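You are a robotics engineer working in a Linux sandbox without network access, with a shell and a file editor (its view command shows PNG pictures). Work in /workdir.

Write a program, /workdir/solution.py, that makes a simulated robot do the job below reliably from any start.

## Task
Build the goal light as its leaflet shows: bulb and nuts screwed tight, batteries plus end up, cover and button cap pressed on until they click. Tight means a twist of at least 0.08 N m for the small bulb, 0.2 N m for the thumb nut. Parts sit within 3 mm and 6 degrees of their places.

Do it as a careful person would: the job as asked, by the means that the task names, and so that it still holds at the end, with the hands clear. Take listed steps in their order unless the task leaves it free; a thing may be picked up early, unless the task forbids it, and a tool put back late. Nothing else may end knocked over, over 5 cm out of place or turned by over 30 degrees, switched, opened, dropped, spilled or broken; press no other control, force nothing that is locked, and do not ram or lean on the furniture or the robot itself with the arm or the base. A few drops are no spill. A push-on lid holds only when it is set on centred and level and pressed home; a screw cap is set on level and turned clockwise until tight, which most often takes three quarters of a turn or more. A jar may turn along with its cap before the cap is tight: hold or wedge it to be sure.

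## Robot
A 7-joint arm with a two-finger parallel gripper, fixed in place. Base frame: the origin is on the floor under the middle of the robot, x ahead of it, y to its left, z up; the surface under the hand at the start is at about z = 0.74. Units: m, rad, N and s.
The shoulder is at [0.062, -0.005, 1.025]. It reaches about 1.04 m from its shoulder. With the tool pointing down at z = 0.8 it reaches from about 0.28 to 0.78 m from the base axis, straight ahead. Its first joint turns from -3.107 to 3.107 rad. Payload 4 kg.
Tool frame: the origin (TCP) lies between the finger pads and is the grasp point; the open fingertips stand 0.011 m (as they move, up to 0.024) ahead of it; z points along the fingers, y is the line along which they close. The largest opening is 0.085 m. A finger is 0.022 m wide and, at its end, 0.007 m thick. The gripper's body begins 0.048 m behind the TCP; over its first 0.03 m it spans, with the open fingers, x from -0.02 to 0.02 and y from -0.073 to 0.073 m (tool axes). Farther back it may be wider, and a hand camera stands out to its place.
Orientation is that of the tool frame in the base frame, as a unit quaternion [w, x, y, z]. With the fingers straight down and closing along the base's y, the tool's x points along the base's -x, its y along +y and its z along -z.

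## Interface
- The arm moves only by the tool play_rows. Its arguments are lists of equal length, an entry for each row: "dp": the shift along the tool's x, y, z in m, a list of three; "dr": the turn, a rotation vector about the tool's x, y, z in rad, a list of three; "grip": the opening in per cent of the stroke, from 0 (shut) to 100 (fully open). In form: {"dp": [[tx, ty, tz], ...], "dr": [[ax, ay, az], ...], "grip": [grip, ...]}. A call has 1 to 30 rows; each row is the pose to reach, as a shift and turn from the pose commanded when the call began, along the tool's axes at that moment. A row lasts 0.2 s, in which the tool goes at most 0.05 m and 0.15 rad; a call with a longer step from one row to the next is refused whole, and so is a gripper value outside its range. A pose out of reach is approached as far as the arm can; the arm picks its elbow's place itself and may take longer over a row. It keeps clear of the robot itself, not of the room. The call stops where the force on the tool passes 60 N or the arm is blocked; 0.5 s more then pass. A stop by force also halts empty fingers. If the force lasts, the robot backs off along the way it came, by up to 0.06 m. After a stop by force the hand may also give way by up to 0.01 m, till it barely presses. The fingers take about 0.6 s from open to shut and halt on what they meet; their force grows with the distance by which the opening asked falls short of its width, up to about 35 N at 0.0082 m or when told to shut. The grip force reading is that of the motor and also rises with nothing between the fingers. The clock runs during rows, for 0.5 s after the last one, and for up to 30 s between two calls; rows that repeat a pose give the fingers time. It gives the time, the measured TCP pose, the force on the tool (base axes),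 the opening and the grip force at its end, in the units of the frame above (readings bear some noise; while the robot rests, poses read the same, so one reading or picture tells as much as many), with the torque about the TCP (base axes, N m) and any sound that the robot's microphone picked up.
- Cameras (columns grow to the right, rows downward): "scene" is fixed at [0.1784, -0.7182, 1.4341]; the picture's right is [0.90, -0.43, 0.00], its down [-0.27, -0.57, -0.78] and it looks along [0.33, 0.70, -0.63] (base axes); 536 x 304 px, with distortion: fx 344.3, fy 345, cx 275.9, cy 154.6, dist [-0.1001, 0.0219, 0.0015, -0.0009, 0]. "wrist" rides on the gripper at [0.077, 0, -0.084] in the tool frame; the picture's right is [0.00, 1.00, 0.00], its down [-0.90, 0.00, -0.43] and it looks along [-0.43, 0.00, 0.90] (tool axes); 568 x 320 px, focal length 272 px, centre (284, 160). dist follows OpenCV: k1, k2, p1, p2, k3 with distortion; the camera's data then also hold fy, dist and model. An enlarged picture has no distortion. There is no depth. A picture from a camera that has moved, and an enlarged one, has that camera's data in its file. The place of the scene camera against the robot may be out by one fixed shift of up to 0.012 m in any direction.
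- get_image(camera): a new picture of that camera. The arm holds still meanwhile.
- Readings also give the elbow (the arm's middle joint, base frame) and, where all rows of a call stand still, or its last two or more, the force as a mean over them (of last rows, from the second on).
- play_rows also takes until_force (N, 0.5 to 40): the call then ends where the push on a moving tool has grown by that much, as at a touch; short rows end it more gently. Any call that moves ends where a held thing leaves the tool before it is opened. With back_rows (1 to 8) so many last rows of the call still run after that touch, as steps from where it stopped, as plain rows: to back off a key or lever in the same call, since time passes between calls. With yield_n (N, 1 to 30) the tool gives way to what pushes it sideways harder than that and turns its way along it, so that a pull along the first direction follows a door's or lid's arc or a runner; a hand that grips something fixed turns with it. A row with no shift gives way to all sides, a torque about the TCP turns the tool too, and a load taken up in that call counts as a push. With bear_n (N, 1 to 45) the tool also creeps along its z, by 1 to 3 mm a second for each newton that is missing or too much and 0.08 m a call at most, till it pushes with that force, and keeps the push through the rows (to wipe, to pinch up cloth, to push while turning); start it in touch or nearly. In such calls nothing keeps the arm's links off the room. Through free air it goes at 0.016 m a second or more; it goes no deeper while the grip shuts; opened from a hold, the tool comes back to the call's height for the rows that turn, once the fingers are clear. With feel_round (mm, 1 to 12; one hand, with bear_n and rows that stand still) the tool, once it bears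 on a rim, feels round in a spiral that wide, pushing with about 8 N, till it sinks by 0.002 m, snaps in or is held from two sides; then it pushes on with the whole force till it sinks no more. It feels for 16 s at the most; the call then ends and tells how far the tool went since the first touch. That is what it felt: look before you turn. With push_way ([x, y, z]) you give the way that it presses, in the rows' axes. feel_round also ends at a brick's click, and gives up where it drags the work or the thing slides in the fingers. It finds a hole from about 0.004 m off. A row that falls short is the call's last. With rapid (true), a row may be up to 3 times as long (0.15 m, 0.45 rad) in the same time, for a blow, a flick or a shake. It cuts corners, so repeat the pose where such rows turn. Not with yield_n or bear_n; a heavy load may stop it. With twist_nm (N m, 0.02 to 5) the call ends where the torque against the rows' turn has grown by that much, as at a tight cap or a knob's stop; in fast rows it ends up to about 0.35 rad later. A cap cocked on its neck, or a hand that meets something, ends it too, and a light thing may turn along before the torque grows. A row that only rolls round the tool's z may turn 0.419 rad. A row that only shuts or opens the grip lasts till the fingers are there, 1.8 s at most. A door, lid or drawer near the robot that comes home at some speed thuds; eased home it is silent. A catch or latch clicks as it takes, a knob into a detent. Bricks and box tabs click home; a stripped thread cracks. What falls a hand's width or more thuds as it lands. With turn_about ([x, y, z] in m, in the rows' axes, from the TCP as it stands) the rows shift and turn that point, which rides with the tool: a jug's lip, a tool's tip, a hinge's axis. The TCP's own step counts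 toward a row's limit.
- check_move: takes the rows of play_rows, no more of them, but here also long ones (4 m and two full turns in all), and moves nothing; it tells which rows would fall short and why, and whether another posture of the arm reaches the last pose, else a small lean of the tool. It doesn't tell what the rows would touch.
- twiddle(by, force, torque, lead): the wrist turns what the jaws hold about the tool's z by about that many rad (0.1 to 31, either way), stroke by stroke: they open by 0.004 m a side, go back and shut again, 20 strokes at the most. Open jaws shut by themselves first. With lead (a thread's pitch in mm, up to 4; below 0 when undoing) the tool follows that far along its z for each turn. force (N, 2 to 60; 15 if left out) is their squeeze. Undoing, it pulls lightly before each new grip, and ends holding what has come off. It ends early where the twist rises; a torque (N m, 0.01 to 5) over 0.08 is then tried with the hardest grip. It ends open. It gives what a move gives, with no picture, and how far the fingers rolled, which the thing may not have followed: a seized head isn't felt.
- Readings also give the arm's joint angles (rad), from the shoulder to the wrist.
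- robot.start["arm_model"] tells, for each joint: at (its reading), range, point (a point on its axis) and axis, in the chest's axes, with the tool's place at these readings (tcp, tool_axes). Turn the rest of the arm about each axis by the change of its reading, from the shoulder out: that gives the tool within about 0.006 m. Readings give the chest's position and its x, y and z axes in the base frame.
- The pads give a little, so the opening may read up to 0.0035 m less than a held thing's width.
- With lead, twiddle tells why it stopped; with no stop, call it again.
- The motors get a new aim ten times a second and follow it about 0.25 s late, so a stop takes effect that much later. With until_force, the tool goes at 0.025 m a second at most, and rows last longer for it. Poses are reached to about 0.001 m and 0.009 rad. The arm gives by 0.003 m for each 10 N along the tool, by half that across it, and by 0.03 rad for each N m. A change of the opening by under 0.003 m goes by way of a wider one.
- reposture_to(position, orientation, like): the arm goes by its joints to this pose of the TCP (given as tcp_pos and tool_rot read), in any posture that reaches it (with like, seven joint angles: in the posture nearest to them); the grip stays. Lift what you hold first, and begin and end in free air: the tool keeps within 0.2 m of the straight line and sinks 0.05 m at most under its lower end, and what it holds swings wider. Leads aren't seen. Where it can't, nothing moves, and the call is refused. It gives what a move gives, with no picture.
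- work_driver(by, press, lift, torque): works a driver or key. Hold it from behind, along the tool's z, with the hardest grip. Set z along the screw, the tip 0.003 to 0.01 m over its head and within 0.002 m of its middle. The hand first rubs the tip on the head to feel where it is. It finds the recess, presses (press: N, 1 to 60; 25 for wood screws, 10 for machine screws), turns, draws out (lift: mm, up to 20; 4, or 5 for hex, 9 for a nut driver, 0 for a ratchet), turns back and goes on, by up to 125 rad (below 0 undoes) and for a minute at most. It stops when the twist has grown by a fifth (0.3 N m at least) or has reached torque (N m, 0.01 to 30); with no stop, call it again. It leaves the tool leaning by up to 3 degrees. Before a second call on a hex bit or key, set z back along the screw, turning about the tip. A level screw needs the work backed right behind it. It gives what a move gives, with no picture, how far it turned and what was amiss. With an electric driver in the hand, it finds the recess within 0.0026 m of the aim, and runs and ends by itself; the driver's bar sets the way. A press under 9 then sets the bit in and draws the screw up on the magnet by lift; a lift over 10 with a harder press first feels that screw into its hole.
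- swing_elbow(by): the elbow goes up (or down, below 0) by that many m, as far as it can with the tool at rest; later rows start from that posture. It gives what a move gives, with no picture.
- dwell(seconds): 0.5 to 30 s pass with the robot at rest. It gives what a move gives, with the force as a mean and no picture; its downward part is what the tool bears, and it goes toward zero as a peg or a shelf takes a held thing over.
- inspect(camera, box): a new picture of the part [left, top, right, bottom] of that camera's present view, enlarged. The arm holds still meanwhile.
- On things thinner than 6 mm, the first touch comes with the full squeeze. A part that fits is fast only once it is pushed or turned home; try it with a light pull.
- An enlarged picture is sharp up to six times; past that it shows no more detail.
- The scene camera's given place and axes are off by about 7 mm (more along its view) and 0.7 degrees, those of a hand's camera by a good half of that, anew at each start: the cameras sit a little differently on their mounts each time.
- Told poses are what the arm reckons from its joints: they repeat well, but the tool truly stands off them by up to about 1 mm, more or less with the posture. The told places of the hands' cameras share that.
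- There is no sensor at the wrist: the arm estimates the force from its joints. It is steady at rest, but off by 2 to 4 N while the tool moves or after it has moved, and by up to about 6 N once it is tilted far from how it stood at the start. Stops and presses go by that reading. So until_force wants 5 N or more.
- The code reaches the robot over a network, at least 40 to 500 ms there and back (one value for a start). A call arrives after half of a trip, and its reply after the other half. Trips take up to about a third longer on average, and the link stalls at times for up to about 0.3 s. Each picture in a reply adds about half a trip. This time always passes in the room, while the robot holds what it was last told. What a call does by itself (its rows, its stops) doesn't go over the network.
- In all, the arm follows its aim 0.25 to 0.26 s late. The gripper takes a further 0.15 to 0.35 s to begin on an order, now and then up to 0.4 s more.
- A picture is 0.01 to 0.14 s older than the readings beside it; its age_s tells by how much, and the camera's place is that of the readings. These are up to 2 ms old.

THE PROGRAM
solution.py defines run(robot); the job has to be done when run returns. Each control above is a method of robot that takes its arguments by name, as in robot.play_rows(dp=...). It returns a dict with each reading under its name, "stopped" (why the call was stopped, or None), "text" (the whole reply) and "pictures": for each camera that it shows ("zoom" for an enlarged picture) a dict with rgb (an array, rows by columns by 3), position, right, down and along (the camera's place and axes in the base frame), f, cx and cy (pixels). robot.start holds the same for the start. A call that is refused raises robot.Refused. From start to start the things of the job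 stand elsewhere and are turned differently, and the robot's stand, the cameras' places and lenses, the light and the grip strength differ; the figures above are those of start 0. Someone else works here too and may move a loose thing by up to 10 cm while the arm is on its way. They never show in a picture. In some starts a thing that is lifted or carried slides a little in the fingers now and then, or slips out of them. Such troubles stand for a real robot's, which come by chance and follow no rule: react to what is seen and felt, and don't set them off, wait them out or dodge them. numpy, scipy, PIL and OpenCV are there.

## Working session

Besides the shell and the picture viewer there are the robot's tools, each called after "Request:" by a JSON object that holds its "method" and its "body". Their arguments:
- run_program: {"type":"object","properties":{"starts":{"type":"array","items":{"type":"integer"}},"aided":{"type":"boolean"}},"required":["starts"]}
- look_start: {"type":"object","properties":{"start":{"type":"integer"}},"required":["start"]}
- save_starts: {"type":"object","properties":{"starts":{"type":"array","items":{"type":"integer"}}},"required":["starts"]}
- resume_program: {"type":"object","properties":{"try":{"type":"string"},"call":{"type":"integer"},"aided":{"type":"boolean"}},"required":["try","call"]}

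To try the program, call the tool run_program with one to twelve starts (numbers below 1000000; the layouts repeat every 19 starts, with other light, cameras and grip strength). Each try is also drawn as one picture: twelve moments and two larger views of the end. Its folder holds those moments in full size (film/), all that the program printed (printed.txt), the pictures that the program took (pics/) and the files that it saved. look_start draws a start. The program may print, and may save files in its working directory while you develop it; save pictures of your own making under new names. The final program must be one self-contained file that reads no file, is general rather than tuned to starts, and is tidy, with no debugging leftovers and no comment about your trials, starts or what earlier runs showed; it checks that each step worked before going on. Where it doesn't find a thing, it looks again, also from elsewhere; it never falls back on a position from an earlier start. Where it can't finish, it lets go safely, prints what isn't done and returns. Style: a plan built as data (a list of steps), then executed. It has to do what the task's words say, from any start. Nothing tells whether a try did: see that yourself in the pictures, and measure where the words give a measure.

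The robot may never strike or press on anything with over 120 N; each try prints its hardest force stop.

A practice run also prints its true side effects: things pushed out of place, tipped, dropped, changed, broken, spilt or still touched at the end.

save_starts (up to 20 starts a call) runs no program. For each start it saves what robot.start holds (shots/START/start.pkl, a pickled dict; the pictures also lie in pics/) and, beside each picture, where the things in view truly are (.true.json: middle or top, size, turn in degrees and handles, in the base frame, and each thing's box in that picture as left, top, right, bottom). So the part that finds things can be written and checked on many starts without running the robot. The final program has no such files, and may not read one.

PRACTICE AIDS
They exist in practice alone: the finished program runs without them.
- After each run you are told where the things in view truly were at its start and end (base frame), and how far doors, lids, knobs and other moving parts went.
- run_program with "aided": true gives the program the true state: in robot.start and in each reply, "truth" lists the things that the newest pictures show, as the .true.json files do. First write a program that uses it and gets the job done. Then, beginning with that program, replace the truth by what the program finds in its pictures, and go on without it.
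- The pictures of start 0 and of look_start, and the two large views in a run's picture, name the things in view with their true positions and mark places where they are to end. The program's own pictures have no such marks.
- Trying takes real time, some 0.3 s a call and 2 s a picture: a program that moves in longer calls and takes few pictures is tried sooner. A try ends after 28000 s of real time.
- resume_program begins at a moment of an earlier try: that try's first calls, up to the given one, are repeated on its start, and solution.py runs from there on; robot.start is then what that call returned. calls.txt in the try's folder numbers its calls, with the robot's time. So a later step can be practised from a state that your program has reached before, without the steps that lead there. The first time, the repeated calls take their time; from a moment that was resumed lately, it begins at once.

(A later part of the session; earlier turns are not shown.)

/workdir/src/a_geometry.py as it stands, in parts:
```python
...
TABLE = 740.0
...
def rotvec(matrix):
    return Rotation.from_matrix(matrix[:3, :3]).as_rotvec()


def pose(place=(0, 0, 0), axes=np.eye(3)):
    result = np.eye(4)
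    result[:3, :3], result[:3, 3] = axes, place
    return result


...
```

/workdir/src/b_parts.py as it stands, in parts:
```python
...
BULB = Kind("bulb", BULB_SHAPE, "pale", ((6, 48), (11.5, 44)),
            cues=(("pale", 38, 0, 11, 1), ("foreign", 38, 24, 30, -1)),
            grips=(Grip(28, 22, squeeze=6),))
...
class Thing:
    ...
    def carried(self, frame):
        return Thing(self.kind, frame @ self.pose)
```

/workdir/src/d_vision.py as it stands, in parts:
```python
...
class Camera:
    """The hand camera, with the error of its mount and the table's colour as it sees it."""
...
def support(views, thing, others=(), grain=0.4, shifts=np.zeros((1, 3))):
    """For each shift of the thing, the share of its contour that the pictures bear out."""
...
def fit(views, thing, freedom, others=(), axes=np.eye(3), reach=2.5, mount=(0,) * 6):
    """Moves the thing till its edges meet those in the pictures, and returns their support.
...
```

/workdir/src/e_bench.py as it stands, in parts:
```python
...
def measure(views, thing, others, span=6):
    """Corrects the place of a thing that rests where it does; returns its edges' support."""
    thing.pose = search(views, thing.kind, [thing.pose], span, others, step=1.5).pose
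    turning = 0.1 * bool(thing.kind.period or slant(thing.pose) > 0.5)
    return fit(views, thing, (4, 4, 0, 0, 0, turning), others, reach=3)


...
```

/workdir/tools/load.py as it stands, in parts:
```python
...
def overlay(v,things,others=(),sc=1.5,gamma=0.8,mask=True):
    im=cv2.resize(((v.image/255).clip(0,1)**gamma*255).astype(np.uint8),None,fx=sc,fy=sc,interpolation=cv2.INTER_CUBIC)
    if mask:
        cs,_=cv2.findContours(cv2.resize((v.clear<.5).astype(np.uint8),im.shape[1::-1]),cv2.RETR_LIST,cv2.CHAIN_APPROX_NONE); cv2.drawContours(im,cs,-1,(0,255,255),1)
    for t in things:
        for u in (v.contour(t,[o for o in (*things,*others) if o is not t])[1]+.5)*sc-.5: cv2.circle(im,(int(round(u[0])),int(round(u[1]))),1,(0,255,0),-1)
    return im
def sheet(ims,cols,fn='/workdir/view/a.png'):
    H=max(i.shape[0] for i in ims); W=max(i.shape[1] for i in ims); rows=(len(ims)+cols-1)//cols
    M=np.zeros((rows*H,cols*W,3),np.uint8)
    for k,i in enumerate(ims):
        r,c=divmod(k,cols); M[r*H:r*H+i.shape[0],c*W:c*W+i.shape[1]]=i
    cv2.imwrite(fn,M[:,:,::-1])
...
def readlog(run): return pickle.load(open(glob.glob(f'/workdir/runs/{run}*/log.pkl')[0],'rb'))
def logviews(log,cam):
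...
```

```bash
cd /workdir && cat src/f_*.py src/g_*.py src/h_*.py
```

```text
# ---------------------------------------------------------------- ways to take hold

PINCH = 8.0    # how far behind the fingertips the hand's axis crosses the part's


@dataclass
class Grasp:
    grip: Grip
    spin: float      # the turn about the part's own axis, which leaves it looking the same
    lean: float      # of the hand against the part, about the closing line
    opening: float

    def poses(self, thing):
        """The pose of the hand, and of the part in it."""
        part = thing.pose @ pose(axes=turn(0, 0, self.spin))
        width = self.grip.width
        frame = (part @ pose((0, 0, self.grip.tips + PINCH), hand_axes(self.grip.yaw, self.lean))
                 @ pose((0, 0, PINCH - fingertip(width))))
        frame = backed(frame, max(0, 2 - lowest(frame, fingers(width, -50))))
        return frame, inv(frame) @ part


def grasps(thing, points, grips, leans):
    """The ways of taking the thing that the arm reaches and that touch nothing else, best first."""
    ranked = []
    for grip, lean, spin in product(grips, leans, np.arange(0, 2 * pi - 0.01, thing.kind.period or pi / 12)):
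        frame = Grasp(grip, spin, lean, 0).poses(thing)[0]
        tilt = norm(split(frame)[0])
        if abs(frame[2, 1]) > 0.15 or tilt > 0.95 or not reachable(frame):
            continue
        if overreach(raised(frame, 25)) > 0 or lowest(frame, hand(grip.width)[6:]) < 8:
            continue
        for spare in (18, 9):
            opening = min(grip.width + spare, STROKE)
            room = min(clearance([frame], opening, points), 14)
            cost = 6 * tilt + 0.7 * abs(roll(frame)) + 2 * (opening - grip.width < 12)
            ranked.append((room - cost, room, Grasp(grip, spin, lean, opening)))
    return [(room, grasp) for _, room, grasp in sorted(ranked, key=lambda entry: -entry[0])]


def seat_grasp(thing, points):
    """The best grasp from which the part can go straight onto its seat, if there is a good one."""
    return next((grasp for room, grasp in grasps(thing, points, thing.kind.grips[:1], (0,)) if room > 3), None)


def carrying_grasp(thing, points):
    """The best of all grasps from which the part can be stood upright."""
    options = grasps(thing, points, thing.kind.grips, np.arange(-0.9, 0.91, 0.1))
    if not options or options[0][0] < -2:
        raise Mishap(f"there is no way to take hold of the {thing.kind.name}")
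    return options[0][1]


def free_spot(bench, load, opening, near):
    """A pose in which the hand can stand its load upright on the table, to be taken again well."""
    points = bench.obstacles()
    places = [place for place in GRID[::6, ::6].reshape(-1, 2)
              if 400 < norm(place) < 690 and cv2.pointPolygonTest(bench.area, tuple(place), True) > -10
              and bench.base.distance(np.array([*place, TABLE + 10])) > 30]
    room = {tuple(place): norm(points[:, :2] - place, axis=1).min() for place in places}
    wanted = load.shape.radius + 50
    for place in sorted(room, key=lambda p: norm(near - p) / 10 - min(room[p], wanted))[:60]:
        parts = [Thing(load.kind, pose((*place, TABLE), turn(0, 0, a))) for a in np.arange(0, 2 * pi, pi / 8)]
        for part in sorted(parts, key=lambda part: abs(roll(part.pose @ inv(load.pose)))):
            frame = part.pose @ inv(load.pose)
            if (reachable(frame) and reachable(backed(frame, 60))
                    and clearance([frame], opening, points, load) > 12 and seat_grasp(part, points)):
                return frame
    raise Mishap("there is no free spot on the table")
# ---------------------------------------------------------------- the work

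STATIONS = ((510, 100, 0.12), (510, -180, 0.12), (720, -160, 0.44),
            (720, 110, 0.44), (720, 380, 0.44), (510, 380, 0.12))
HOME = pose((520, 60, 1050), hand_axes(pi))
NUDGES = ((0, 0), (0, 0), (1, 0), (-1, 0), (0, 1), (0, -1), (2, 0), (-2, 0), (3, 0), (-3, 0))


@dataclass(frozen=True)
class Screw:
    pitch: float
    swing: float     # the hand turns this far to either side, which keeps it clear of other parts
    strokes: int     # quick strokes with a light grip before the tightening
    torque: float


@dataclass(frozen=True)
class Step:
    """Heights are those of the part's underside above the table."""
    name: str
    kind: Kind
    at: tuple
    heading: float
    looks: tuple     # heights at which the part is lined up by eye
    rim: float       # where it lands if it misses
    entry: float     # how far it goes in by itself
    home: float
    screw: Screw = None
    click: bool = False

    def seat(self, height):
        swing = self.screw.swing if self.screw else 0
        return pose((*self.at, height), turn(0, 0, self.heading + swing))


class Builder:
    def __init__(self, robot):
        self.arm = Arm(robot)
        self.camera = Camera(self.arm)
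        self.bench = Bench()
        self.load = None         # the part in the hand, in the tool frame
        self.surveys = 0
        self.calibrated = False

    @property
    def held(self):
        return self.load.carried(self.arm.pose)

    # ------------------------------------------------------------ getting about

    def travel(self, goal, opening=None):
        """Up, across and down again, just high enough to clear what stands in the way."""
        start, points = self.arm.aim, self.bench.obstacles()
        widest = max(self.arm.opening, opening or 0)
        for height in np.arange(max(start[2, 3], goal[2, 3]), 1125, 12):
            leave = within_reach(raised(start, height - start[2, 3]))
            arrive = within_reach(backed(goal, height - goal[2, 3]))
            way = [leave] + path(leave, arrive, 20)
            bodies = hand(widest) + [self.load] * bool(self.load)
            if min(lowest(leave, bodies), lowest(arrive, bodies)) > 25:
                if all(clearance([frame], widest, points, self.load) > 14 for frame in way):
                    break
        if self.load or opening is not None:
            self.arm.move(leave, pace=25)
            self.arm.move(arrive, goal, grip=opening)
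        else:
            self.arm.move(leave, arrive, goal)
        note("   travel", round(height), "joint3", self.arm.joints[2], "joint7", self.arm.joints[6]) if height > 1000 or abs(self.arm.joints[2]) > 0.8 else 0  #D

    # ------------------------------------------------------------ looking

    def survey(self):
        """Looks over the whole table, each time from somewhat different places."""
        shift = (0, 0) if self.surveys == 0 else 35 * np.array([np.cos(2.4 * self.surveys) - 0.5,
                                                                np.sin(2.4 * self.surveys)])
        self.surveys += 1
        views = []
        for x, y, lean in STATIONS:
            axes = hand_axes(pi, lean)
            station = within_reach(pose((*np.add((x, y), shift), TABLE + 430) - axes @ CAMERA[:3, 3], axes))
            if views:
                self.arm.move(station)
            else:
                self.travel(station, opening=0)
            views.append(self.camera.look())
        if self.camera.wood is None:
            self.camera.wood = np.median([view.chroma()[0][20:180] for view in views], (0, 1, 2))
        self.bench.base = find_base(views, self.bench.fitted)
        if not self.calibrated:
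            self.calibrate()
            for view in views:
                view.hide_fingers()
        self.bench.recognise(views)

    def calibrate(self):
        base, views = self.bench.base, []
        for yaw, high in ((1, 1), (0.5, 1), (0.5, 0), (1, 0), (1.5, 0), (1.5, 1)):
            self.arm.move(base.pose @ pose((0, -60 * high, 94 + 140 * high), hand_axes(yaw * pi)), grip=STROKE)
            views.append(self.camera.look(base.corners if high else apply(base.pose, arc(55, PLATE)[:, :3])))
        self.calibrated = calibrate(views, base) > 0.7
        note("   calibrated", self.calibrated, base.pose[:2, 3], self.camera.mount[:3, 3])  #D
        if not self.calibrated:
            self.camera.mount = np.eye(4)
            self.arm.move(raised(self.arm.aim, 70))
            raise Mishap("the views of the base do not agree")

    def confirm(self, thing):
        """Takes a close look at a loose thing, which corrects its place."""
        view, others = self.camera.look(thing.corners), self.bench.things(thing)
        edges = measure([view], thing, others, span=9)
        note("   confirm", thing.kind.name, thing.pose[:2, 3], edges, tint([view], thing, others))  #D
        if edges < 0.45:
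            self.bench.mistaken.append(thing)
            self.bench.loose.remove(thing)
            raise Mishap(f"no {thing.kind.name} is where one was expected")

    def watch_base(self, step, points, others):
        """A picture of the seat and these points, which corrects the place of the base."""
        base = self.bench.base
        around = apply(base.pose, arc(42, PLATE, step.at)[:, :3])
        view = self.camera.look(np.vstack([points, around]))
        before = base.pose  #D
        base.pose = search([view], BASE, [base.pose], 4.5, self.bench.parts + others, step=1.5).pose
        edges = fit([view], base, (3, 3, 0, 0, 0, 0.01), self.bench.parts + others)
        note("   base", edges, (base.pose @ step.seat(0) - before @ step.seat(0))[:2, 3], 1e3 * heading(base.pose))  #D
        if edges < 0.3:
            base.pose = before  #D
            raise Mishap("the base is not where it was")
        return view

    # ------------------------------------------------------------ taking and putting down

    def fetch(self, kind):
        """Takes a part so that it can go onto its seat, by way of a free spot if need be."""
        for _ in range(4):
            if not any(thing.kind is kind for thing in self.bench.loose):
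                self.survey()
            choice = [thing for thing in self.bench.loose if thing.kind is kind]
            if not choice:
                raise Mishap(f"no {kind.name} is to be seen")
            thing = min(choice, key=lambda thing: norm(thing.middle - self.bench.base.middle))
            points = self.bench.obstacles(thing)
            grasp = seat_grasp(thing, points)
            self.take(thing, grasp or carrying_grasp(thing, points))
            if grasp:
                return
            self.put_down()
        raise Mishap(f"the {kind.name} could not be stood within easy reach")

    def take(self, thing, grasp):
        def approach(height):
            frame = grasp.poses(thing)[0]
            return within_reach(backed(frame, height - lowest(frame, fingers(grasp.opening, -50))))

        top = thing.corners[:, 2].max() - TABLE
        note("  take", thing.kind.name, "lean", grasp.lean, "roll", roll(grasp.poses(thing)[0]), "open", grasp.opening, "room", clearance([grasp.poses(thing)[0]], grasp.opening, self.bench.obstacles(thing)))  #D
        self.travel(approach(max(150, top + 50)), grasp.opening)
        self.confirm(thing)
        if not self.bench.unchanged(self.camera.look()):
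            raise Mishap("something has been moved")
        self.arm.move(approach(top + 14))
        self.confirm(thing)
        frame = grasp.poses(thing)[0]
        self.arm.move(approach(top + 5))
        if self.arm.touch(frame, force=9, pace=5):
            raise Mishap(f"the fingers met something on their way to the {thing.kind.name}")
        self.arm.set_grip(grasp.grip.width - grasp.grip.squeeze)
        note("   closed", self.arm.opening, (self.arm.pose - frame)[:3, 3])  #D
        if not -5 < self.arm.opening - grasp.grip.width < 2:
            self.arm.set_grip(grasp.opening)
            raise Mishap(f"the fingers did not close on the {thing.kind.name}")
        self.bench.loose.remove(thing)
        self.load = Thing(thing.kind, inv(self.arm.pose) @ frame @ grasp.poses(thing)[1])
        self.load.pose[1, 3] = 0
        self.watch_load(self.camera.look(self.held.corners))

    def watch_load(self, view):
        """Corrects the pose of the part in the hand from a picture of it."""
        part, axes, others = self.held, self.arm.pose[:3, :3], self.bench.things()
        free = Thing(part.kind, part.pose)  #D
        edges = fit([view], part, (1.5, 0.4, 0.2, 0.005, 0.005, 0.01), others, axes)
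        free = search([view], part.kind, [turned(part.pose, turn(*axes[:, 1] * a), self.arm.pose[:3, 3]) for a in (-.2, -.1, 0, .1, .2)], 9, others, axes[:, ::2], 1.5)  #D
        e2 = fit([view], free, (4, 0.4, 4, 0.005, 0.1, 0.01), others, axes)  #D
        rel = lambda t: (axes.T @ (t.pose - self.held.pose)[:3, 3], 1e3 * axes.T @ rotvec(t.pose @ inv(self.held.pose)))  #D
        note("   load", edges, *rel(part), "| free", e2, *rel(free), "op", self.arm.opening)  #D
        if edges < 0.3:
            raise Mishap(f"the {part.kind.name} is not in the fingers as it should be")
        self.load.pose = inv(self.arm.pose) @ part.pose

    def let_go(self, spare=9.0):
        part, self.load = self.held, None
        self.arm.set_grip(self.arm.opening + spare + 2)
        return part

    def put_down(self):
        """Stands the part in the hand on a free spot of the table."""
        frame = free_spot(self.bench, self.load, self.arm.opening + 12, self.arm.pose[:2, 3])
        self.travel(raised(frame, 12))
        self.arm.touch(raised(frame, -8), force=5)
        part = self.let_go()
        note("  put down", part.pose[:3, 3], slant(part.pose))  #D
        self.bench.loose.append(Thing(part.kind, pose((*part.pose[:2, 3], TABLE), turn(0, 0, heading(part.pose)))))

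    # ------------------------------------------------------------ fitting

    def over_seat(self, step, height, nudge=(0, 0)):
        """The hand pose that holds the part at this height over its seat."""
        return self.bench.base.pose @ step.seat(height) @ inv(self.load.pose) @ pose((*nudge, 0))

    def line_up(self, step, height, nudge=(0, 0)):
        self.watch_load(self.watch_base(step, self.held.corners, [self.held]))
        self.arm.settle(self.over_seat(step, height, nudge), self.load.pose[:3, 3])

    def insert(self, step):
        """Brings the part over its seat and lowers it till it is in."""
        self.travel(self.over_seat(step, step.looks[0]))
        for height in step.looks[1:]:
            self.line_up(step, height)
        for nudge in NUDGES:
            self.line_up(step, step.rim + 2.5, nudge)
            height = np.inf
            while self.held.pose[2, 3] - TABLE < height - 0.4:
                height = self.held.pose[2, 3] - TABLE
                touched = self.arm.touch(raised(self.arm.aim, step.entry - 1.5 - height), force=7)
                note("   down", touched, self.held.pose[2, 3] - TABLE, (self.held.pose - self.bench.base.pose @ step.seat(0))[:2, 3], self.arm.sounds)  #D
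                if self.held.pose[2, 3] - TABLE < step.entry + 1.5:
                    return
            self.arm.move(raised(self.arm.aim, step.looks[-1] - height), pace=10)
        raise Mishap(f"the {step.kind.name} does not go in")

    def screw(self, step):
        """Runs the part down its thread in quick strokes, then tightens it."""
        arm, screw, grip = self.arm, step.screw, step.kind.grips[0]
        axis, sweep = self.held.pose[:3, 3], 2 * screw.swing
        arm.move(turned(arm.aim, turn(0, 0, -sweep), axis))
        self.let_go(spare=7)
        height = (step.entry + step.home) / 2 + grip.tips + fingertip(grip.width)
        start = pose((*axis[:2], TABLE + height), self.bench.base.pose[:3, :3] @ hand_axes(step.heading + screw.swing))
        arm.move(start)
        wide, light = arm.grip, grip.width - 3.0
        angles = np.linspace(0, sweep, ceil(sweep / 0.4) + 1)
        rows = [(angle, light) for angle in angles] + [(angle, wide) for angle in angles[::-1]]
        batch = 30 // len(rows)
        for done in range(1, screw.strokes, batch):
            strokes = rows * min(batch, screw.strokes - done)
            stopped = arm.play([arm.aim @ pose(axes=turn(0, 0, angle)) for angle, _ in strokes],
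                               [opening for _, opening in strokes])
            if stopped:
                raise Mishap(f"the turning was cut short ({stopped})")
        start = raised(start, (step.home - step.entry) / 2 + 0.5)
        for _ in range(12):
            arm.move(start, grip=wide)
            stopped = arm.twiddle(by=sweep - 0.08, force=15, torque=screw.torque, lead=screw.pitch)
            note("   twiddle", stopped, arm.sounds, arm.opening)  #D
            if "twist" in stopped:
                return
        raise Mishap(f"the {step.kind.name} does not come tight")

    def click(self, step):
        """Presses the part home, with the fingertips on its top if the grip is not enough."""
        arm = self.arm
        if not arm.sounds:
            arm.touch(raised(arm.aim, TABLE + step.home - 7 - self.held.pose[2, 3]), force=16, pace=0.8)
            note("   pressed", self.held.pose[2, 3] - TABLE, arm.sounds)  #D
        part = self.let_go()
        for force in (25, 40):
            if not arm.sounds:
                top = part.pose[:3, 3] + UP * (part.shape.height + fingertip(0))
                above = pose(top + 8 * UP, arm.aim[:3, :3])
                arm.move(above)
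                arm.set_grip(0)
                arm.touch(raised(above, -32), force=force, pace=1.0)
                note("   pressed on top", arm.pose[2, 3] - fingertip(0) - part.shape.height - TABLE, arm.sounds)  #D
        if not arm.sounds:
            raise Mishap(f"the {step.kind.name} does not click")

    def check(self, step):
        """Looks whether the part sits in its place."""
        seat = Thing(step.kind, step.seat(step.home))
        part = seat.carried(self.bench.base.pose)
        top = part.corners[:, 2].max()
        self.arm.move(within_reach(raised(self.arm.aim, max(10, top + 45 - self.arm.aim[2, 3]))), pace=25)
        view = self.watch_base(step, part.corners, [part])
        wanted = seat.carried(self.bench.base.pose)
        others = self.bench.things()
        part = search([view], step.kind, [raised(wanted.pose, lift) for lift in np.arange(0, step.rim - step.home + 2, 1.5)],
                      0, others, step=1.5)
        edges = fit([view], part, (0.6, 0.6, 3, 0.03, 0.03, 0.08 * bool(step.kind.period)), others)
        off = inv(wanted.pose) @ part.pose
        note("   check", edges, off[:3, 3], 1e3 * rotvec(off))  #D
        if edges < 0.35 or norm(off[:3, 3]) > 2.5 or norm(rotvec(off)) > 0.085:
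            raise Mishap(f"the {step.kind.name} does not sit in its place")
        self.bench.fitted.append(seat)

    def install(self, step):
        self.fetch(step.kind)
        self.arm.sounds.clear()
        self.insert(step)
        if step.screw:
            self.screw(step)
        elif step.click:
            self.click(step)
        else:
            self.let_go()
        self.check(step)
# ---------------------------------------------------------------- the plan

BULB_THREAD = Screw(pitch=3, swing=1.2, strokes=6, torque=0.14)
NUT_THREAD = Screw(pitch=1, swing=0.49, strokes=40, torque=0.33)
PLAN = [
    Step("screw in the bulb", BULB, (0, 0), pi, (70, 52), rim=44, entry=37, home=28, screw=BULB_THREAD),
    Step("set the reflector", REFLECTOR, (0, 0), -pi / 2, (90, 52), rim=44, entry=28, home=28),
    Step("set the lens", LENS, (0, 0), pi, (98, 44), rim=35, entry=28, home=28),
    Step("set the guard", GUARD, (0, 0), pi / 2, (134, 48), rim=39.5, entry=28, home=28),
    Step("screw on the first nut", NUT, STUDS[0], 1.5 * pi, (72, 49), rim=39.5, entry=38, home=31.5, screw=NUT_THREAD),
    Step("screw on the second nut", NUT, STUDS[1], 0.5 * pi, (72, 49), rim=39.5, entry=38, home=31.5, screw=NUT_THREAD),
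    Step("put in the first battery", BATTERY, CELLS[0], pi / 2, (85, 66), rim=58, entry=30, home=30),
    Step("put in the second battery", BATTERY, CELLS[1], pi / 2, (95, 66), rim=58, entry=30, home=30),
    Step("press on the cover", COVER, HOLDER, pi / 2, (94, 66), rim=58, entry=50, home=46, click=True),
    Step("press on the button cap", CAP, BUTTON, pi, (70, 50), rim=40.5, entry=36, home=32.5, click=True),
]


def run(robot):
    builder = Builder(robot)
    builder.arm.reposture(HOME)
    builder.survey()
    for step in PLAN:
        note("==", step.name)  #D
        checkpoint(builder, step)  #D
        builder.install(step)
    builder.travel(HOME)
```

```bash
cd /workdir && cat tools/build.py tools/devtail.py tools/load.py tools/data.py; ls runs; ls . dev
```

```text
import glob,sys,re
src=''.join(open(f).read().rstrip('\n')+'\n\n\n' for f in sorted(glob.glob('/workdir/src/[a-z]_*.py')))
if 'final' in sys.argv:
    src=''.join(l for l in src.splitlines(True) if not l.rstrip().endswith('#D')).rstrip('\n')+'\n'
else:
    for f in sys.argv[1:]: src+=open(f).read()
    src+=open('/workdir/tools/devtail.py').read()
open('/workdir/solution.py','w').write(src); compile(src,'s','exec'); print(len(src.splitlines()),'lines')


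# ---- development harness
import pickle as _pickle, traceback as _tb, time as _time
def _pack(o):
    o = dict(o)
    if o.get("pictures"):
        o["pictures"] = {k: {**v, "rgb": cv2.imencode(".png", np.ascontiguousarray(v["rgb"]))[1].tobytes()} for k, v in o["pictures"].items()}
    return o
class _Recorder:
    def __init__(s, robot):
        s._r, s.Refused, s.start = robot, robot.Refused, robot.start
        s.log, s.t = [("start", {}, _pack(robot.start))], robot.start.get("t", 0)
    def __getattr__(s, name):
        f = getattr(s._r, name)
        def call(**kw):
            try: o = f(**kw)
            except s.Refused as e:
                s.log.append((name, kw, str(e))); raise
            s.log.append((name, kw, _pack(o))); s.t = o.get("t", s.t)
            return o
        return call
_REC = None
def note(*a):
    print(f"[{len(_REC.log)-1} {_REC.t:.0f}s]", *[np.round(x, 2).tolist() if isinstance(x, (np.ndarray, float, np.floating)) else x for x in a])
_run = run
def run(robot):
    global _REC
    _REC = _Recorder(robot)
    try: _run(_REC)
    except Exception: print(_tb.format_exc())
    finally: _pickle.dump(_REC.log, open("log.pkl", "wb"))
    print("cpu", round(_time.process_time()), "sim", round(_REC.t), "calls", len(_REC.log))
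def _state(b):
    T = lambda ts: [(t.kind.name, t.pose) for t in ts]
    be = b.bench
    return dict(call=len(_REC.log) - 1, aim=b.arm.aim, grip=b.arm.grip, mount=b.camera.mount, wood=b.camera.wood, base=be.base.pose,
                fitted=T(be.fitted), loose=T(be.loose), clutter=be.clutter, area=be.area)
def checkpoint(b, step):
    _REC.log[0][1][step.name] = _pickle.loads(_pickle.dumps(_state(b)))
import glob,pickle,types
_src=''.join(open(f).read() for f in sorted(glob.glob('/workdir/src/[a-z]_*.py')))
exec(compile(_src,'main','exec'))
np.set_printoptions(suppress=True,precision=2,linewidth=200)
def mkview(cam,item,opening=85):
    n,p,q,c=item[:4]
    return View(cam,c,pose(np.array(p)*1e3,Rotation.from_quat([*q[1:],q[0]]).as_matrix()),item[4] if len(item)>4 else opening)
def overlay(v,things,others=(),sc=1.5,gamma=0.8,mask=True):
    im=cv2.resize(((v.image/255).clip(0,1)**gamma*255).astype(np.uint8),None,fx=sc,fy=sc,interpolation=cv2.INTER_CUBIC)
    if mask:
        cs,_=cv2.findContours(cv2.resize((v.clear<.5).astype(np.uint8),im.shape[1::-1]),cv2.RETR_LIST,cv2.CHAIN_APPROX_NONE); cv2.drawContours(im,cs,-1,(0,255,255),1)
    for t in things:
        for u in (v.contour(t,[o for o in (*things,*others) if o is not t])[1]+.5)*sc-.5: cv2.circle(im,(int(round(u[0])),int(round(u[1]))),1,(0,255,0),-1)
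    return im
def sheet(ims,cols,fn='/workdir/view/a.png'):
    H=max(i.shape[0] for i in ims); W=max(i.shape[1] for i in ims); rows=(len(ims)+cols-1)//cols
    M=np.zeros((rows*H,cols*W,3),np.uint8)
    for k,i in enumerate(ims):
        r,c=divmod(k,cols); M[r*H:r*H+i.shape[0],c*W:c*W+i.shape[1]]=i
    cv2.imwrite(fn,M[:,:,::-1])
def unpack(o):
    if isinstance(o,dict) and o.get('pictures'):
        o=dict(o); o['pictures']={k:{**v,'rgb':cv2.imdecode(np.frombuffer(v['rgb'],np.uint8),cv2.IMREAD_UNCHANGED)} for k,v in o['pictures'].items()}
    return o
def readlog(run): return pickle.load(open(glob.glob(f'/workdir/runs/{run}*/log.pkl')[0],'rb'))
def logviews(log,cam):
    "call index -> View"
    out={}
    for i,(name,kw,o) in enumerate(log):
        if isinstance(o,str): continue
        if 'tcp_pos' in o:
            w,x,y,z=o['tool_rot']; tool=pose(1e3*np.array(o['tcp_pos']),Rotation.from_quat((x,y,z,w)).as_matrix()); op=1e3*o['opening']
        if name in('get_image','inspect') and kw['camera']=='wrist':
            out[i]=View(cam,list(unpack(o)['pictures'].values())[0],tool,op)
    return out
def note(*a): print(*[np.round(x,2).tolist() if isinstance(x,(np.ndarray,float,np.floating)) else x for x in a])
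from load import *
import json,os,re
NAMES={'lamp reflector':REFLECTOR,'red lens':LENS,'wire guard':GUARD,'blue battery':BATTERY,'small bulb':BULB,'thumb nut':NUT,'battery cover':COVER,'yellow button cap':CAP,'bulb rest':REST,'goal light base':BASE}
def truth(log):
    T={}
    for n,k,o in log:
        if isinstance(o,dict):
            for t in o.get('truth',[]):
                if t['name'] in NAMES: T[(t['name'],tuple(np.round(t['centre'][:2],2)))]=(NAMES[t['name']],1e3*np.array(t['centre']),np.radians(t['yaw']))
    return list(T.values())
def survey(s):
    log=readlog(f'01[67]_start{s}'); cam=Camera(None); V=list(logviews(log,cam).values())
    cam.wood=np.median(V[0].chroma()[0][20:200].reshape(-1,2),0)
    b=find_base(V[:6],[]); sc=calibrate(V[6:],b)
    for v in V: v.hide_fingers()
    return cam,V[:6],b,truth(log),sc
002_start0
003_start0
004_start0
005_start0
006_start0
007_start0
008_start0
009_start13
009_start17
009_start6
010_start0
011_start0
012_start0
013_start0
014_start0
014_start6
016_start19
016_start20
016_start21
016_start22
016_start23
016_start24
016_start25
016_start26
016_start28
017_start27
017_start29
017_start30
017_start31
017_start32
017_start33
017_start34
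017_start35
017_start36
017_start37
018_start0
018_start25
.:
dev
pics
runs
shots
solution.py
src
start0
tools
view

dev:
survey.py
```

```bash
cd /workdir && cat runs/018_start0/printed.txt | cut -c1-220; cd tools; cat > /tmp/t.py <<'E'
from load import *
log=readlog('018_start25')
for i in range(225,len(log)):
    n,k,o=log[i]
    if n=='twiddle': print(i,k,o['text'][:700].replace('\n',' | '),'\n')
E
PYTHONPATH=. python3 /tmp/t.py | head -30
```

```text
[3 12s]    travel 1077 joint3 -0.03 joint7 -0.3
[26 51s]    calibrated True [571.87, 34.5] [0.84, 1.39, -0.2]
[26 51s]    found bulb rest [537.0, 184.0] 1.45
[26 51s]    found button cap [422.0, -320.0] 1.45
[26 51s]    found lens [652.0, 233.0] 1.4
[26 51s]    found thumb nut [460.0, 13.0] 1.32
[26 51s]    found battery cover [636.0, -394.0] 1.3
[26 51s]    found thumb nut [549.0, -295.0] 1.3
[26 51s]    found reflector [459.0, 149.0] 1.28
[26 51s]    found bulb [699.0, 9.0] 1.23
[26 51s]    found battery [421.0, -71.0] 1.18
[26 51s]    found guard [410.0, 258.0] 1.14
[26 51s]    found battery [397.0, -20.0] 1.12
[26 51s] == screw in the bulb
[26 51s]   take bulb lean 0 roll -2.63 open 46 room 18.3
[30 70s]    confirm bulb [698.26, 10.0] 0.67 0.8799999952316284
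[33 73s]    confirm bulb [698.23, 10.36] 0.68 0.8700000047683716
[36 78s]    closed 27.6 [0.27, 0.34, 0.3]
[37 78s]    load 0.53 [-0.28, -1.16, -0.16] [0.18, 1.24, 0.03] | free 0.45 [-14.21, -1.33, 6.73] [0.15, -154.92, 0.07] op 27.6
[41 89s]    base 0.81 [0.34, 0.36] -1.18
[41 89s]    load 0.11 [0.02, 0.01, 0.01] [-0.39, -0.01, 0.0] | free 0.21 [15.6, 0.21, -6.57] [0.37, 221.34, -0.58] op 27.6
Traceback (most recent call last):
  File "solution.py", line 1310, in run
    try: _run(_REC)
         ~~~~^^^^^^
  File "solution.py", line 1277, in run
    builder.install(step)
    ~~~~~~~~~~~~~~~^^^^^^
  File "solution.py", line 1242, in install
    self.insert(step)
    ~~~~~~~~~~~^^^^^^
  File "solution.py", line 1162, in insert
    self.line_up(step, height)
    ~~~~~~~~~~~~^^^^^^^^^^^^^^
  File "solution.py", line 1155, in line_up
    self.watch_load(self.watch_base(step, self.held.corners, [self.held]))
    ~~~~~~~~~~~~~~~^^^^^^^^^^^^^^^^^^^^^^^^^^^^^^^^^^^^^^^^^^^^^^^^^^^^^^^
  File "solution.py", line 1131, in watch_load
    raise Mishap(f"the {part.kind.name} is not in the fingers as it should be")
<run_path>.Mishap: the bulb is not in the fingers as it should be

cpu 10 sim 89 calls 42Traceback (most recent call last):
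  File "/tmp/t.py", line 1, in <module>
    from load import *
  File "/workdir/tools/load.py", line 3, in <module>
    exec(compile(_src,'main','exec'))
    ~~~~^^^^^^^^^^^^^^^^^^^^^^^^^^^^^
  File "main", line 11, in <module>
    cs,_=cv2.findContours(cv2.resize((v.clear<.5).astype(np.uint8),im.shape[1::-1]),cv2.RETR_LIST,cv2.CHAIN_APPROX_NONE); cv2.drawContours(im,cs,-1,(0,255,255),1)
    ^^
ModuleNotFoundError: No module named 'cv2'
```

```bash
cd /workdir/tools; cat > /tmp/t2.py <<'E'
from load import *
log=readlog('018_start0')
cam=Camera(None); st=log[0][1]['screw in the bulb']; cam.mount=st['mount']; cam.wood=st['wood']
V=logviews(log,cam)
ks=[k for k in V if k>=28]; print(ks)
sheet([overlay(V[k],[],sc=1.3) for k in ks[-4:]],2)
E
PYTHONPATH=. python3 /tmp/t2.py
```

```text
Traceback (most recent call last):
  File "/tmp/t2.py", line 1, in <module>
    from load import *
  File "/workdir/tools/load.py", line 3, in <module>
    exec(compile(_src,'main','exec'))
    ~~~~^^^^^^^^^^^^^^^^^^^^^^^^^^^^^
  File "main", line 11, in <module>
    cs,_=cv2.findContours(cv2.resize((v.clear<.5).astype(np.uint8),im.shape[1::-1]),cv2.RETR_LIST,cv2.CHAIN_APPROX_NONE); cv2.drawContours(im,cs,-1,(0,255,255),1)
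    ^^
ModuleNotFoundError: No module named 'cv2'
```

View /workdir/view/a.png

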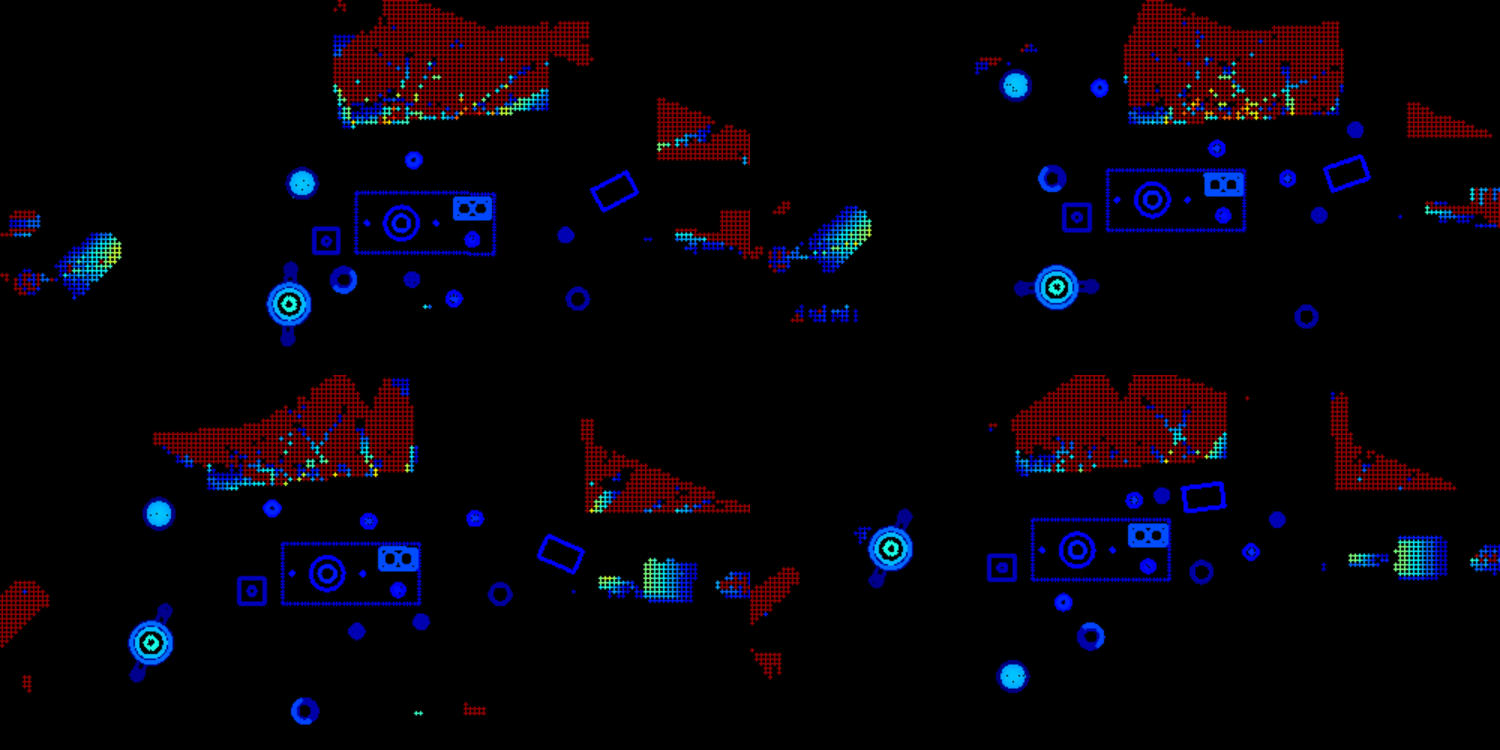

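```bash
cd /workdir; echo $PYTHONPATH; which python3; cat > tools/py <<'E'
#!/bin/bash
cd /workdir; PYTHONPATH=$PYTHONPATH:/workdir/tools exec python3 "$@"
E
chmod +x tools/py; tools/py /tmp/t.py | head -24; tools/py /tmp/t2.py
```

```text
/bin/python3
252 {'by': 0.9, 'force': 15, 'torque': 0.33, 'lead': 1} t: 693.6 | tcp_pos: [0.6188, -0.0352, 0.7993] | tool_rot: [0.001, -0.549, 0.836, 0.001] | force: [-0.1, -0.2, 0.4] | mean force: [-0.01, -0.27, 0.42] | moment: [-0.07, -0.01, 0.16] | opening: 0.0389 | grip_force: 0.0 | joint angles: [0.07, 0.848, 0.246, 1.408, -0.236, 0.913, -1.738] | elbow: [0.376, 0.0171, 1.3018] | chest position: [0.0, -0.0001, 1.025] | chest axes: [[1.0, 0.0, 0.0], [0.0, 1.0, 0.0], [0.0, 0.0, 1.0]] | fingers rolled: 0.908 | strokes: 1 

254 {'by': 0.9, 'force': 15, 'torque': 0.33, 'lead': 1} t: 704.0 | tcp_pos: [0.6182, -0.0352, 0.7989] | tool_rot: [-0.001, -0.554, 0.832, -0.002] | force: [-0.5, -0.5, -0.1] | mean force: [-0.35, -0.39, -0.01] | moment: [0.12, -0.22, 0.15] | opening: 0.0392 | grip_force: 0.0 | joint angles: [0.141, 0.86, 0.372, 1.415, -0.346, 0.93, -1.648] | elbow: [0.3779, 0.0392, 1.2979] | chest position: [0.0, -0.0001, 1.025] | chest axes: [[1.0, 0.0, 0.0], [0.0, 1.0, 0.0], [0.0, 0.0, 1.0]] | fingers rolled: 0.908 | strokes: 1 

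256 {'by': 0.9, 'force': 15, 'torque': 0.33, 'lead': 1} t: 720.5 | tcp_pos: [0.6184, -0.0351, 0.7983] | tool_rot: [0.003, -0.556, 0.831, -0.002] | force: [0.7, -0.2, 0.5] | mean force: [0.62, -0.28, 0.35] | moment: [-0.05, -0.07, 0.15] | opening: 0.04 | grip_force: 0.1 | joint angles: [0.162, 0.862, 0.41, 1.426, -0.387, 0.925, -1.609] | elbow: [0.378, 0.0459, 1.2971] | chest position: [0.0, -0.0001, 1.025] | chest axes: [[1.0, 0.0, 0.0], [0.0, 1.0, 0.0], [0.0, 0.0, 1.0]] | fingers rolled: 0.908 | strokes: 2 

258 {'by': 0.9, 'force': 15, 'torque': 0.33, 'lead': 1} t: 730.3 | tcp_pos: [0.6183, -0.0355, 0.7982] | tool_rot: [0.002, -0.551, 0.834, -0.001] | force: [0.8, 0.5, -0.2] | mean force: [0.77, 0.56, -0.22] | moment: [-0.16, 0.01, -0.04] | opening: 0.0389 | grip_force: 0.0 | joint angles: [0.178, 0.869, 0.447, 1.421, -0.421, 0.942, -1.597] | elbow: [0.379, 0.052, 1.294] | chest position: [0.0, -0.0001, 1.025] | chest axes: [[1.0, 0.0, 0.0], [0.0, 1.0, 0.0], [0.0, 0.0, 1.0]] | fingers rolled: 0.908 | strokes: 1 

260 {'by': 0.9, 'force': 15, 'torque': 0.33, 'lead': 1} t: 746.9 | tcp_pos: [0.6184, -0.0351, 0.7988] | tool_rot: [-0.002, -0.559, 0.829, -0.001] | force: [0.0, 0.9, -0.9] | mean force: [0.06, 0.86, -0.73] | moment: [-0.08, -0.02, 0.04] | opening: 0.0389 | grip_force: 0.1 | joint angles: [0.185, 0.873, 0.45, 1.415, -0.415, 0.949, -1.587] | elbow: [0.38, 0.0537, 1.2932] | chest position: [0.0, -0.0001, 1.025] | chest axes: [[1.0, 0.0, 0.0], [0.0, 1.0, 0.0], [0.0, 0.0, 1.0]] | fingers rolled: 0.908 | strokes: 2 

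262 {'by': 0.9, 'force': 15, 'torque': 0.33, 'lead': 1} t: 764.1 | tcp_pos: [0.6183, -0.0359, 0.7988] | tool_rot: [0.002, -0.561, 0.828, 0.001] | force: [-1.8, -1.6, -0.7] | mean force: [-1.53, -1.56, -0.7] | moment: [0.28, -0.24, 0.1] | opening: 0.04 | grip_force: 0.1 | joint angles: [0.176, 0.871, 0.447, 1.417, -0.424, 0.948, -1.569] | elbow: [0.3792, 0.0511, 1.2939] | chest position: [0.0, -0.0001, 1.025] | chest axes: [[1.0, 0.0, 0.0], [0.0, 1.0, 0.0], [0.0, 0.0, 1.0]] | fingers rolled: 0.908 | strokes: 2 

264 {'by': 0.9, 'force': 15, 'torque': 0.33, 'lead': 1} t: 774.7 | tcp_pos: [0.6181, -0.0353, 0.7997] | tool_rot: [0.001, -0.551, 0.834, -0.003] | force: [0.6, -0.2, 0.6] | mean force: [0.85, -0.25, 0.68] | moment: [-0.02, -0.03, 0.11] | opening: 0.04 | grip_force: 0.1 | joint angles: [0.188, 0.869, 0.461, 1.422, -0.429, 0.944, -1.592] | elbow: [0.3792, 0.0551, 1.294] | chest position: [0.0, -0.0001, 1.025] | chest axes: [[1.0, 0.0, 0.0], [0.0, 1.0, 0.0], [0.0, 0.0, 1.0]] | fingers rolled: 0.908 | strokes: 1 

266 {'by': 0.9, 'force': 15, 'torque': 0.33, 'lead': 1} t: 784.6 | tcp_pos: [0.6182, -0.0358, 0.7979] | tool_rot: [0.0, -0.55, 0.835, 0.0] | force: [-0.7, -0.8, 0.6] | mean force: [-0.03, -0.41, 1.05] | moment: [0.26, -0.25, 0.07] | opening: 0.04 | grip_force: 0.1 | joint angles: [0.185, 0.874, 0.461, 1.415, -0.435, 0.953, -1.592] | elbow: [0.3799, 0.054, 1.292] | chest position: [0.0, -0.0001, 1.025] | chest axes: [[1.0, 0.0, 0.0], [0.0, 1.0, 0.0], [0.0, 0.0, 1.0]] | fingers rolled: 0.908 | strokes: 1 

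268 {'by': 0.9, 'force': 15, 'torque': 0.33, 'lead': 1} t: 794.3 | tcp_pos: [0.618, -0.0357, 0.7991] | tool_rot: [-0.001, -0.554, 0.833, 0.001] | force: [-0.8, -1.1, -0.3] | mean force: [-0.13, -0.62, -0.19] | moment: [0.19, -0.25, 0.16] | opening: 0.0396 | grip_force: 0.1 | joint angles: [0.187, 0.874, 0.463, 1.415, -0.433, 0.956, -1.585] | elbow: [0.3801, 0.054, 1.293] | chest position: [0.0, -0.0001, 1.025] | chest axes: [[1.0, 0.0, 0.0], [0.0, 1.0, 0.0], [0.0, 0.0, 1.0]] | fingers rolled: 0.908 | strokes: 1 

270 {'by': 0.9, 'force': 15, 'torque': 0.33, 'lead': 1} t: 810.9 | tcp_pos: [0.6179, -0.0353, 0.7983] | tool_rot: [0.001, -0.558, 0.83, -0.003] | force: [0.1, 1.0, 0.0] | mean force: [0.25, 0.57, 0.21] | moment: [-0.15, -0.06, 0.13] | opening: 0.0396 | grip_force: 0.1 | joint angles: [0.192, 0.871, 0.464, 1.428, -0.435, 0.939, -1.573] | elbow: [0.3792, 0.0561, 1.2941] | chest position: [0.0, -0.0001, 1.025] | chest axes: [[1.0, 0.0, 0.0], [0.0, 1.0, 0.0], [0.0, 0.0, 1.0]] | fingers rolled: 0.908 | strokes: 2 

272 {'by': 0.9, 'force': 15, 'torque': 0.33, 'lead': 1} t: 827.9 | tcp_pos: [0.6185, -0.0349, 0.7988] | tool_rot: [0.0, -0.529, 0.849, 0.001] | force: [0.0, 0.7, -0.4] | mean force: [0.01, 0.6, -0.44] | moment: [-0.05, -0.11, 0.09] | opening: 0.0389 | grip_force: 0.0 | joint angles: [0.195, 0.878, 0.482, 1.414, -0.452, 0.962, -1.63] | elbow: [0.3809, 0.058, 1.291] | chest position: [0.0, -0.0001, 1.025] | chest axes: [[1.0, 0.0, 0.0], [0.0, 1.0, 0.0], [0.0, 0.0, 1.0]] | fingers rolled: 0.908 | strokes: 2 

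274 {'by': 0.9, 'force': 15, 'torque': 0.33, 'lead': 1} t: 837.8 | tcp_pos: [0.6179, -0.0349, 0.7987] | tool_rot: [0.001, -0.553, 0.833, -0.002] | force: [-0.5, -0.1, 1.0] | mean force: [-0.58, -0.76, 0.97] | moment: [0.1, -0.15, 0.02] | opening: 0.0396 | grip_force: 0.0 | joint angles: [0.194, 0.873, 0.471, 1.424, -0.442, 0.946, -1.581] | elbow: [0.3791, 0.0569, 1.293] | chest position: [0.0, -0.0001, 1.025] | chest axes: [[1.0, 0.0, 0.0], [0.0, 1.0, 0.0], [0.0, 0.0, 1.0]] | fingers rolled: 0.908 | strokes: 1 

[30, 31, 33, 37, 41]
```

View /workdir/view/a.png

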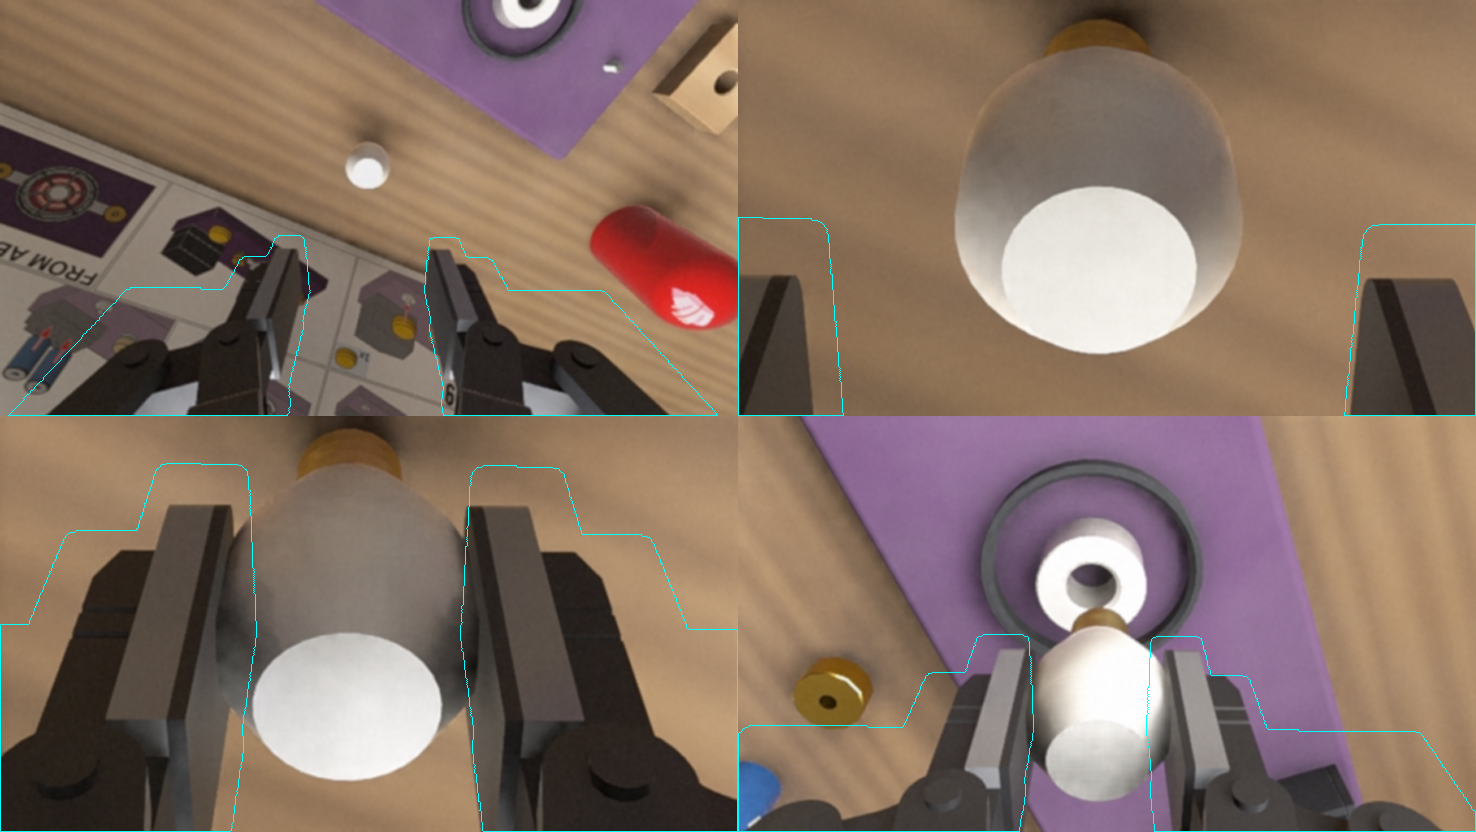

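```bash
cd /workdir; cat > /tmp/t2.py <<'E'
from load import *
log=readlog('018_start0')
cam=Camera(None); st=log[0][1]['screw in the bulb']; cam.mount=st['mount']; cam.wood=st['wood']
print(cam.mount[:3,3], rotvec(cam.mount)*1e3)
V=logviews(log,cam)
b=Thing(BULB,pose((698.23,10.36,TABLE)))
ims=[overlay(V[33],[b],sc=1.3)]
print(measure([V[33]],b,[],span=9), b.pose[:3,3])
load=b.carried(inv(V[37].tool)); print(load.pose)
load.pose[1,3]=0
for k in (37,41):
    h=load.carried(V[k].tool); ims.append(overlay(V[k],[h],sc=1.3)); print(support([V[k]],h))
    e=fit([V[k]],h,(1.5, 0.4, 0.2, 0.005, 0.005, 0.01),[],V[k].tool[:3,:3]); print(e,(inv(V[k].tool)@h.pose)[:3,3])
    ims.append(overlay(V[k],[h],sc=1.3))
sheet(ims[1:],2)
E
tools/py /tmp/t2.py
```

```text
[ 0.84  1.39 -0.2 ] [ 1.62  9.38 -8.72]
0.6756089082973928 [698.23  10.36 740.  ]
[[-0.86 -0.5  -0.    0.42]
 [-0.5   0.86  0.   -0.24]
 [-0.    0.   -1.   46.  ]
 [ 0.    0.    0.    1.  ]]
[0.18]
0.5409258089612223 [ 0.05 -1.07 45.85]
[0.16]
0.39363092637783387 [ 1.83  0.93 46.03]
```

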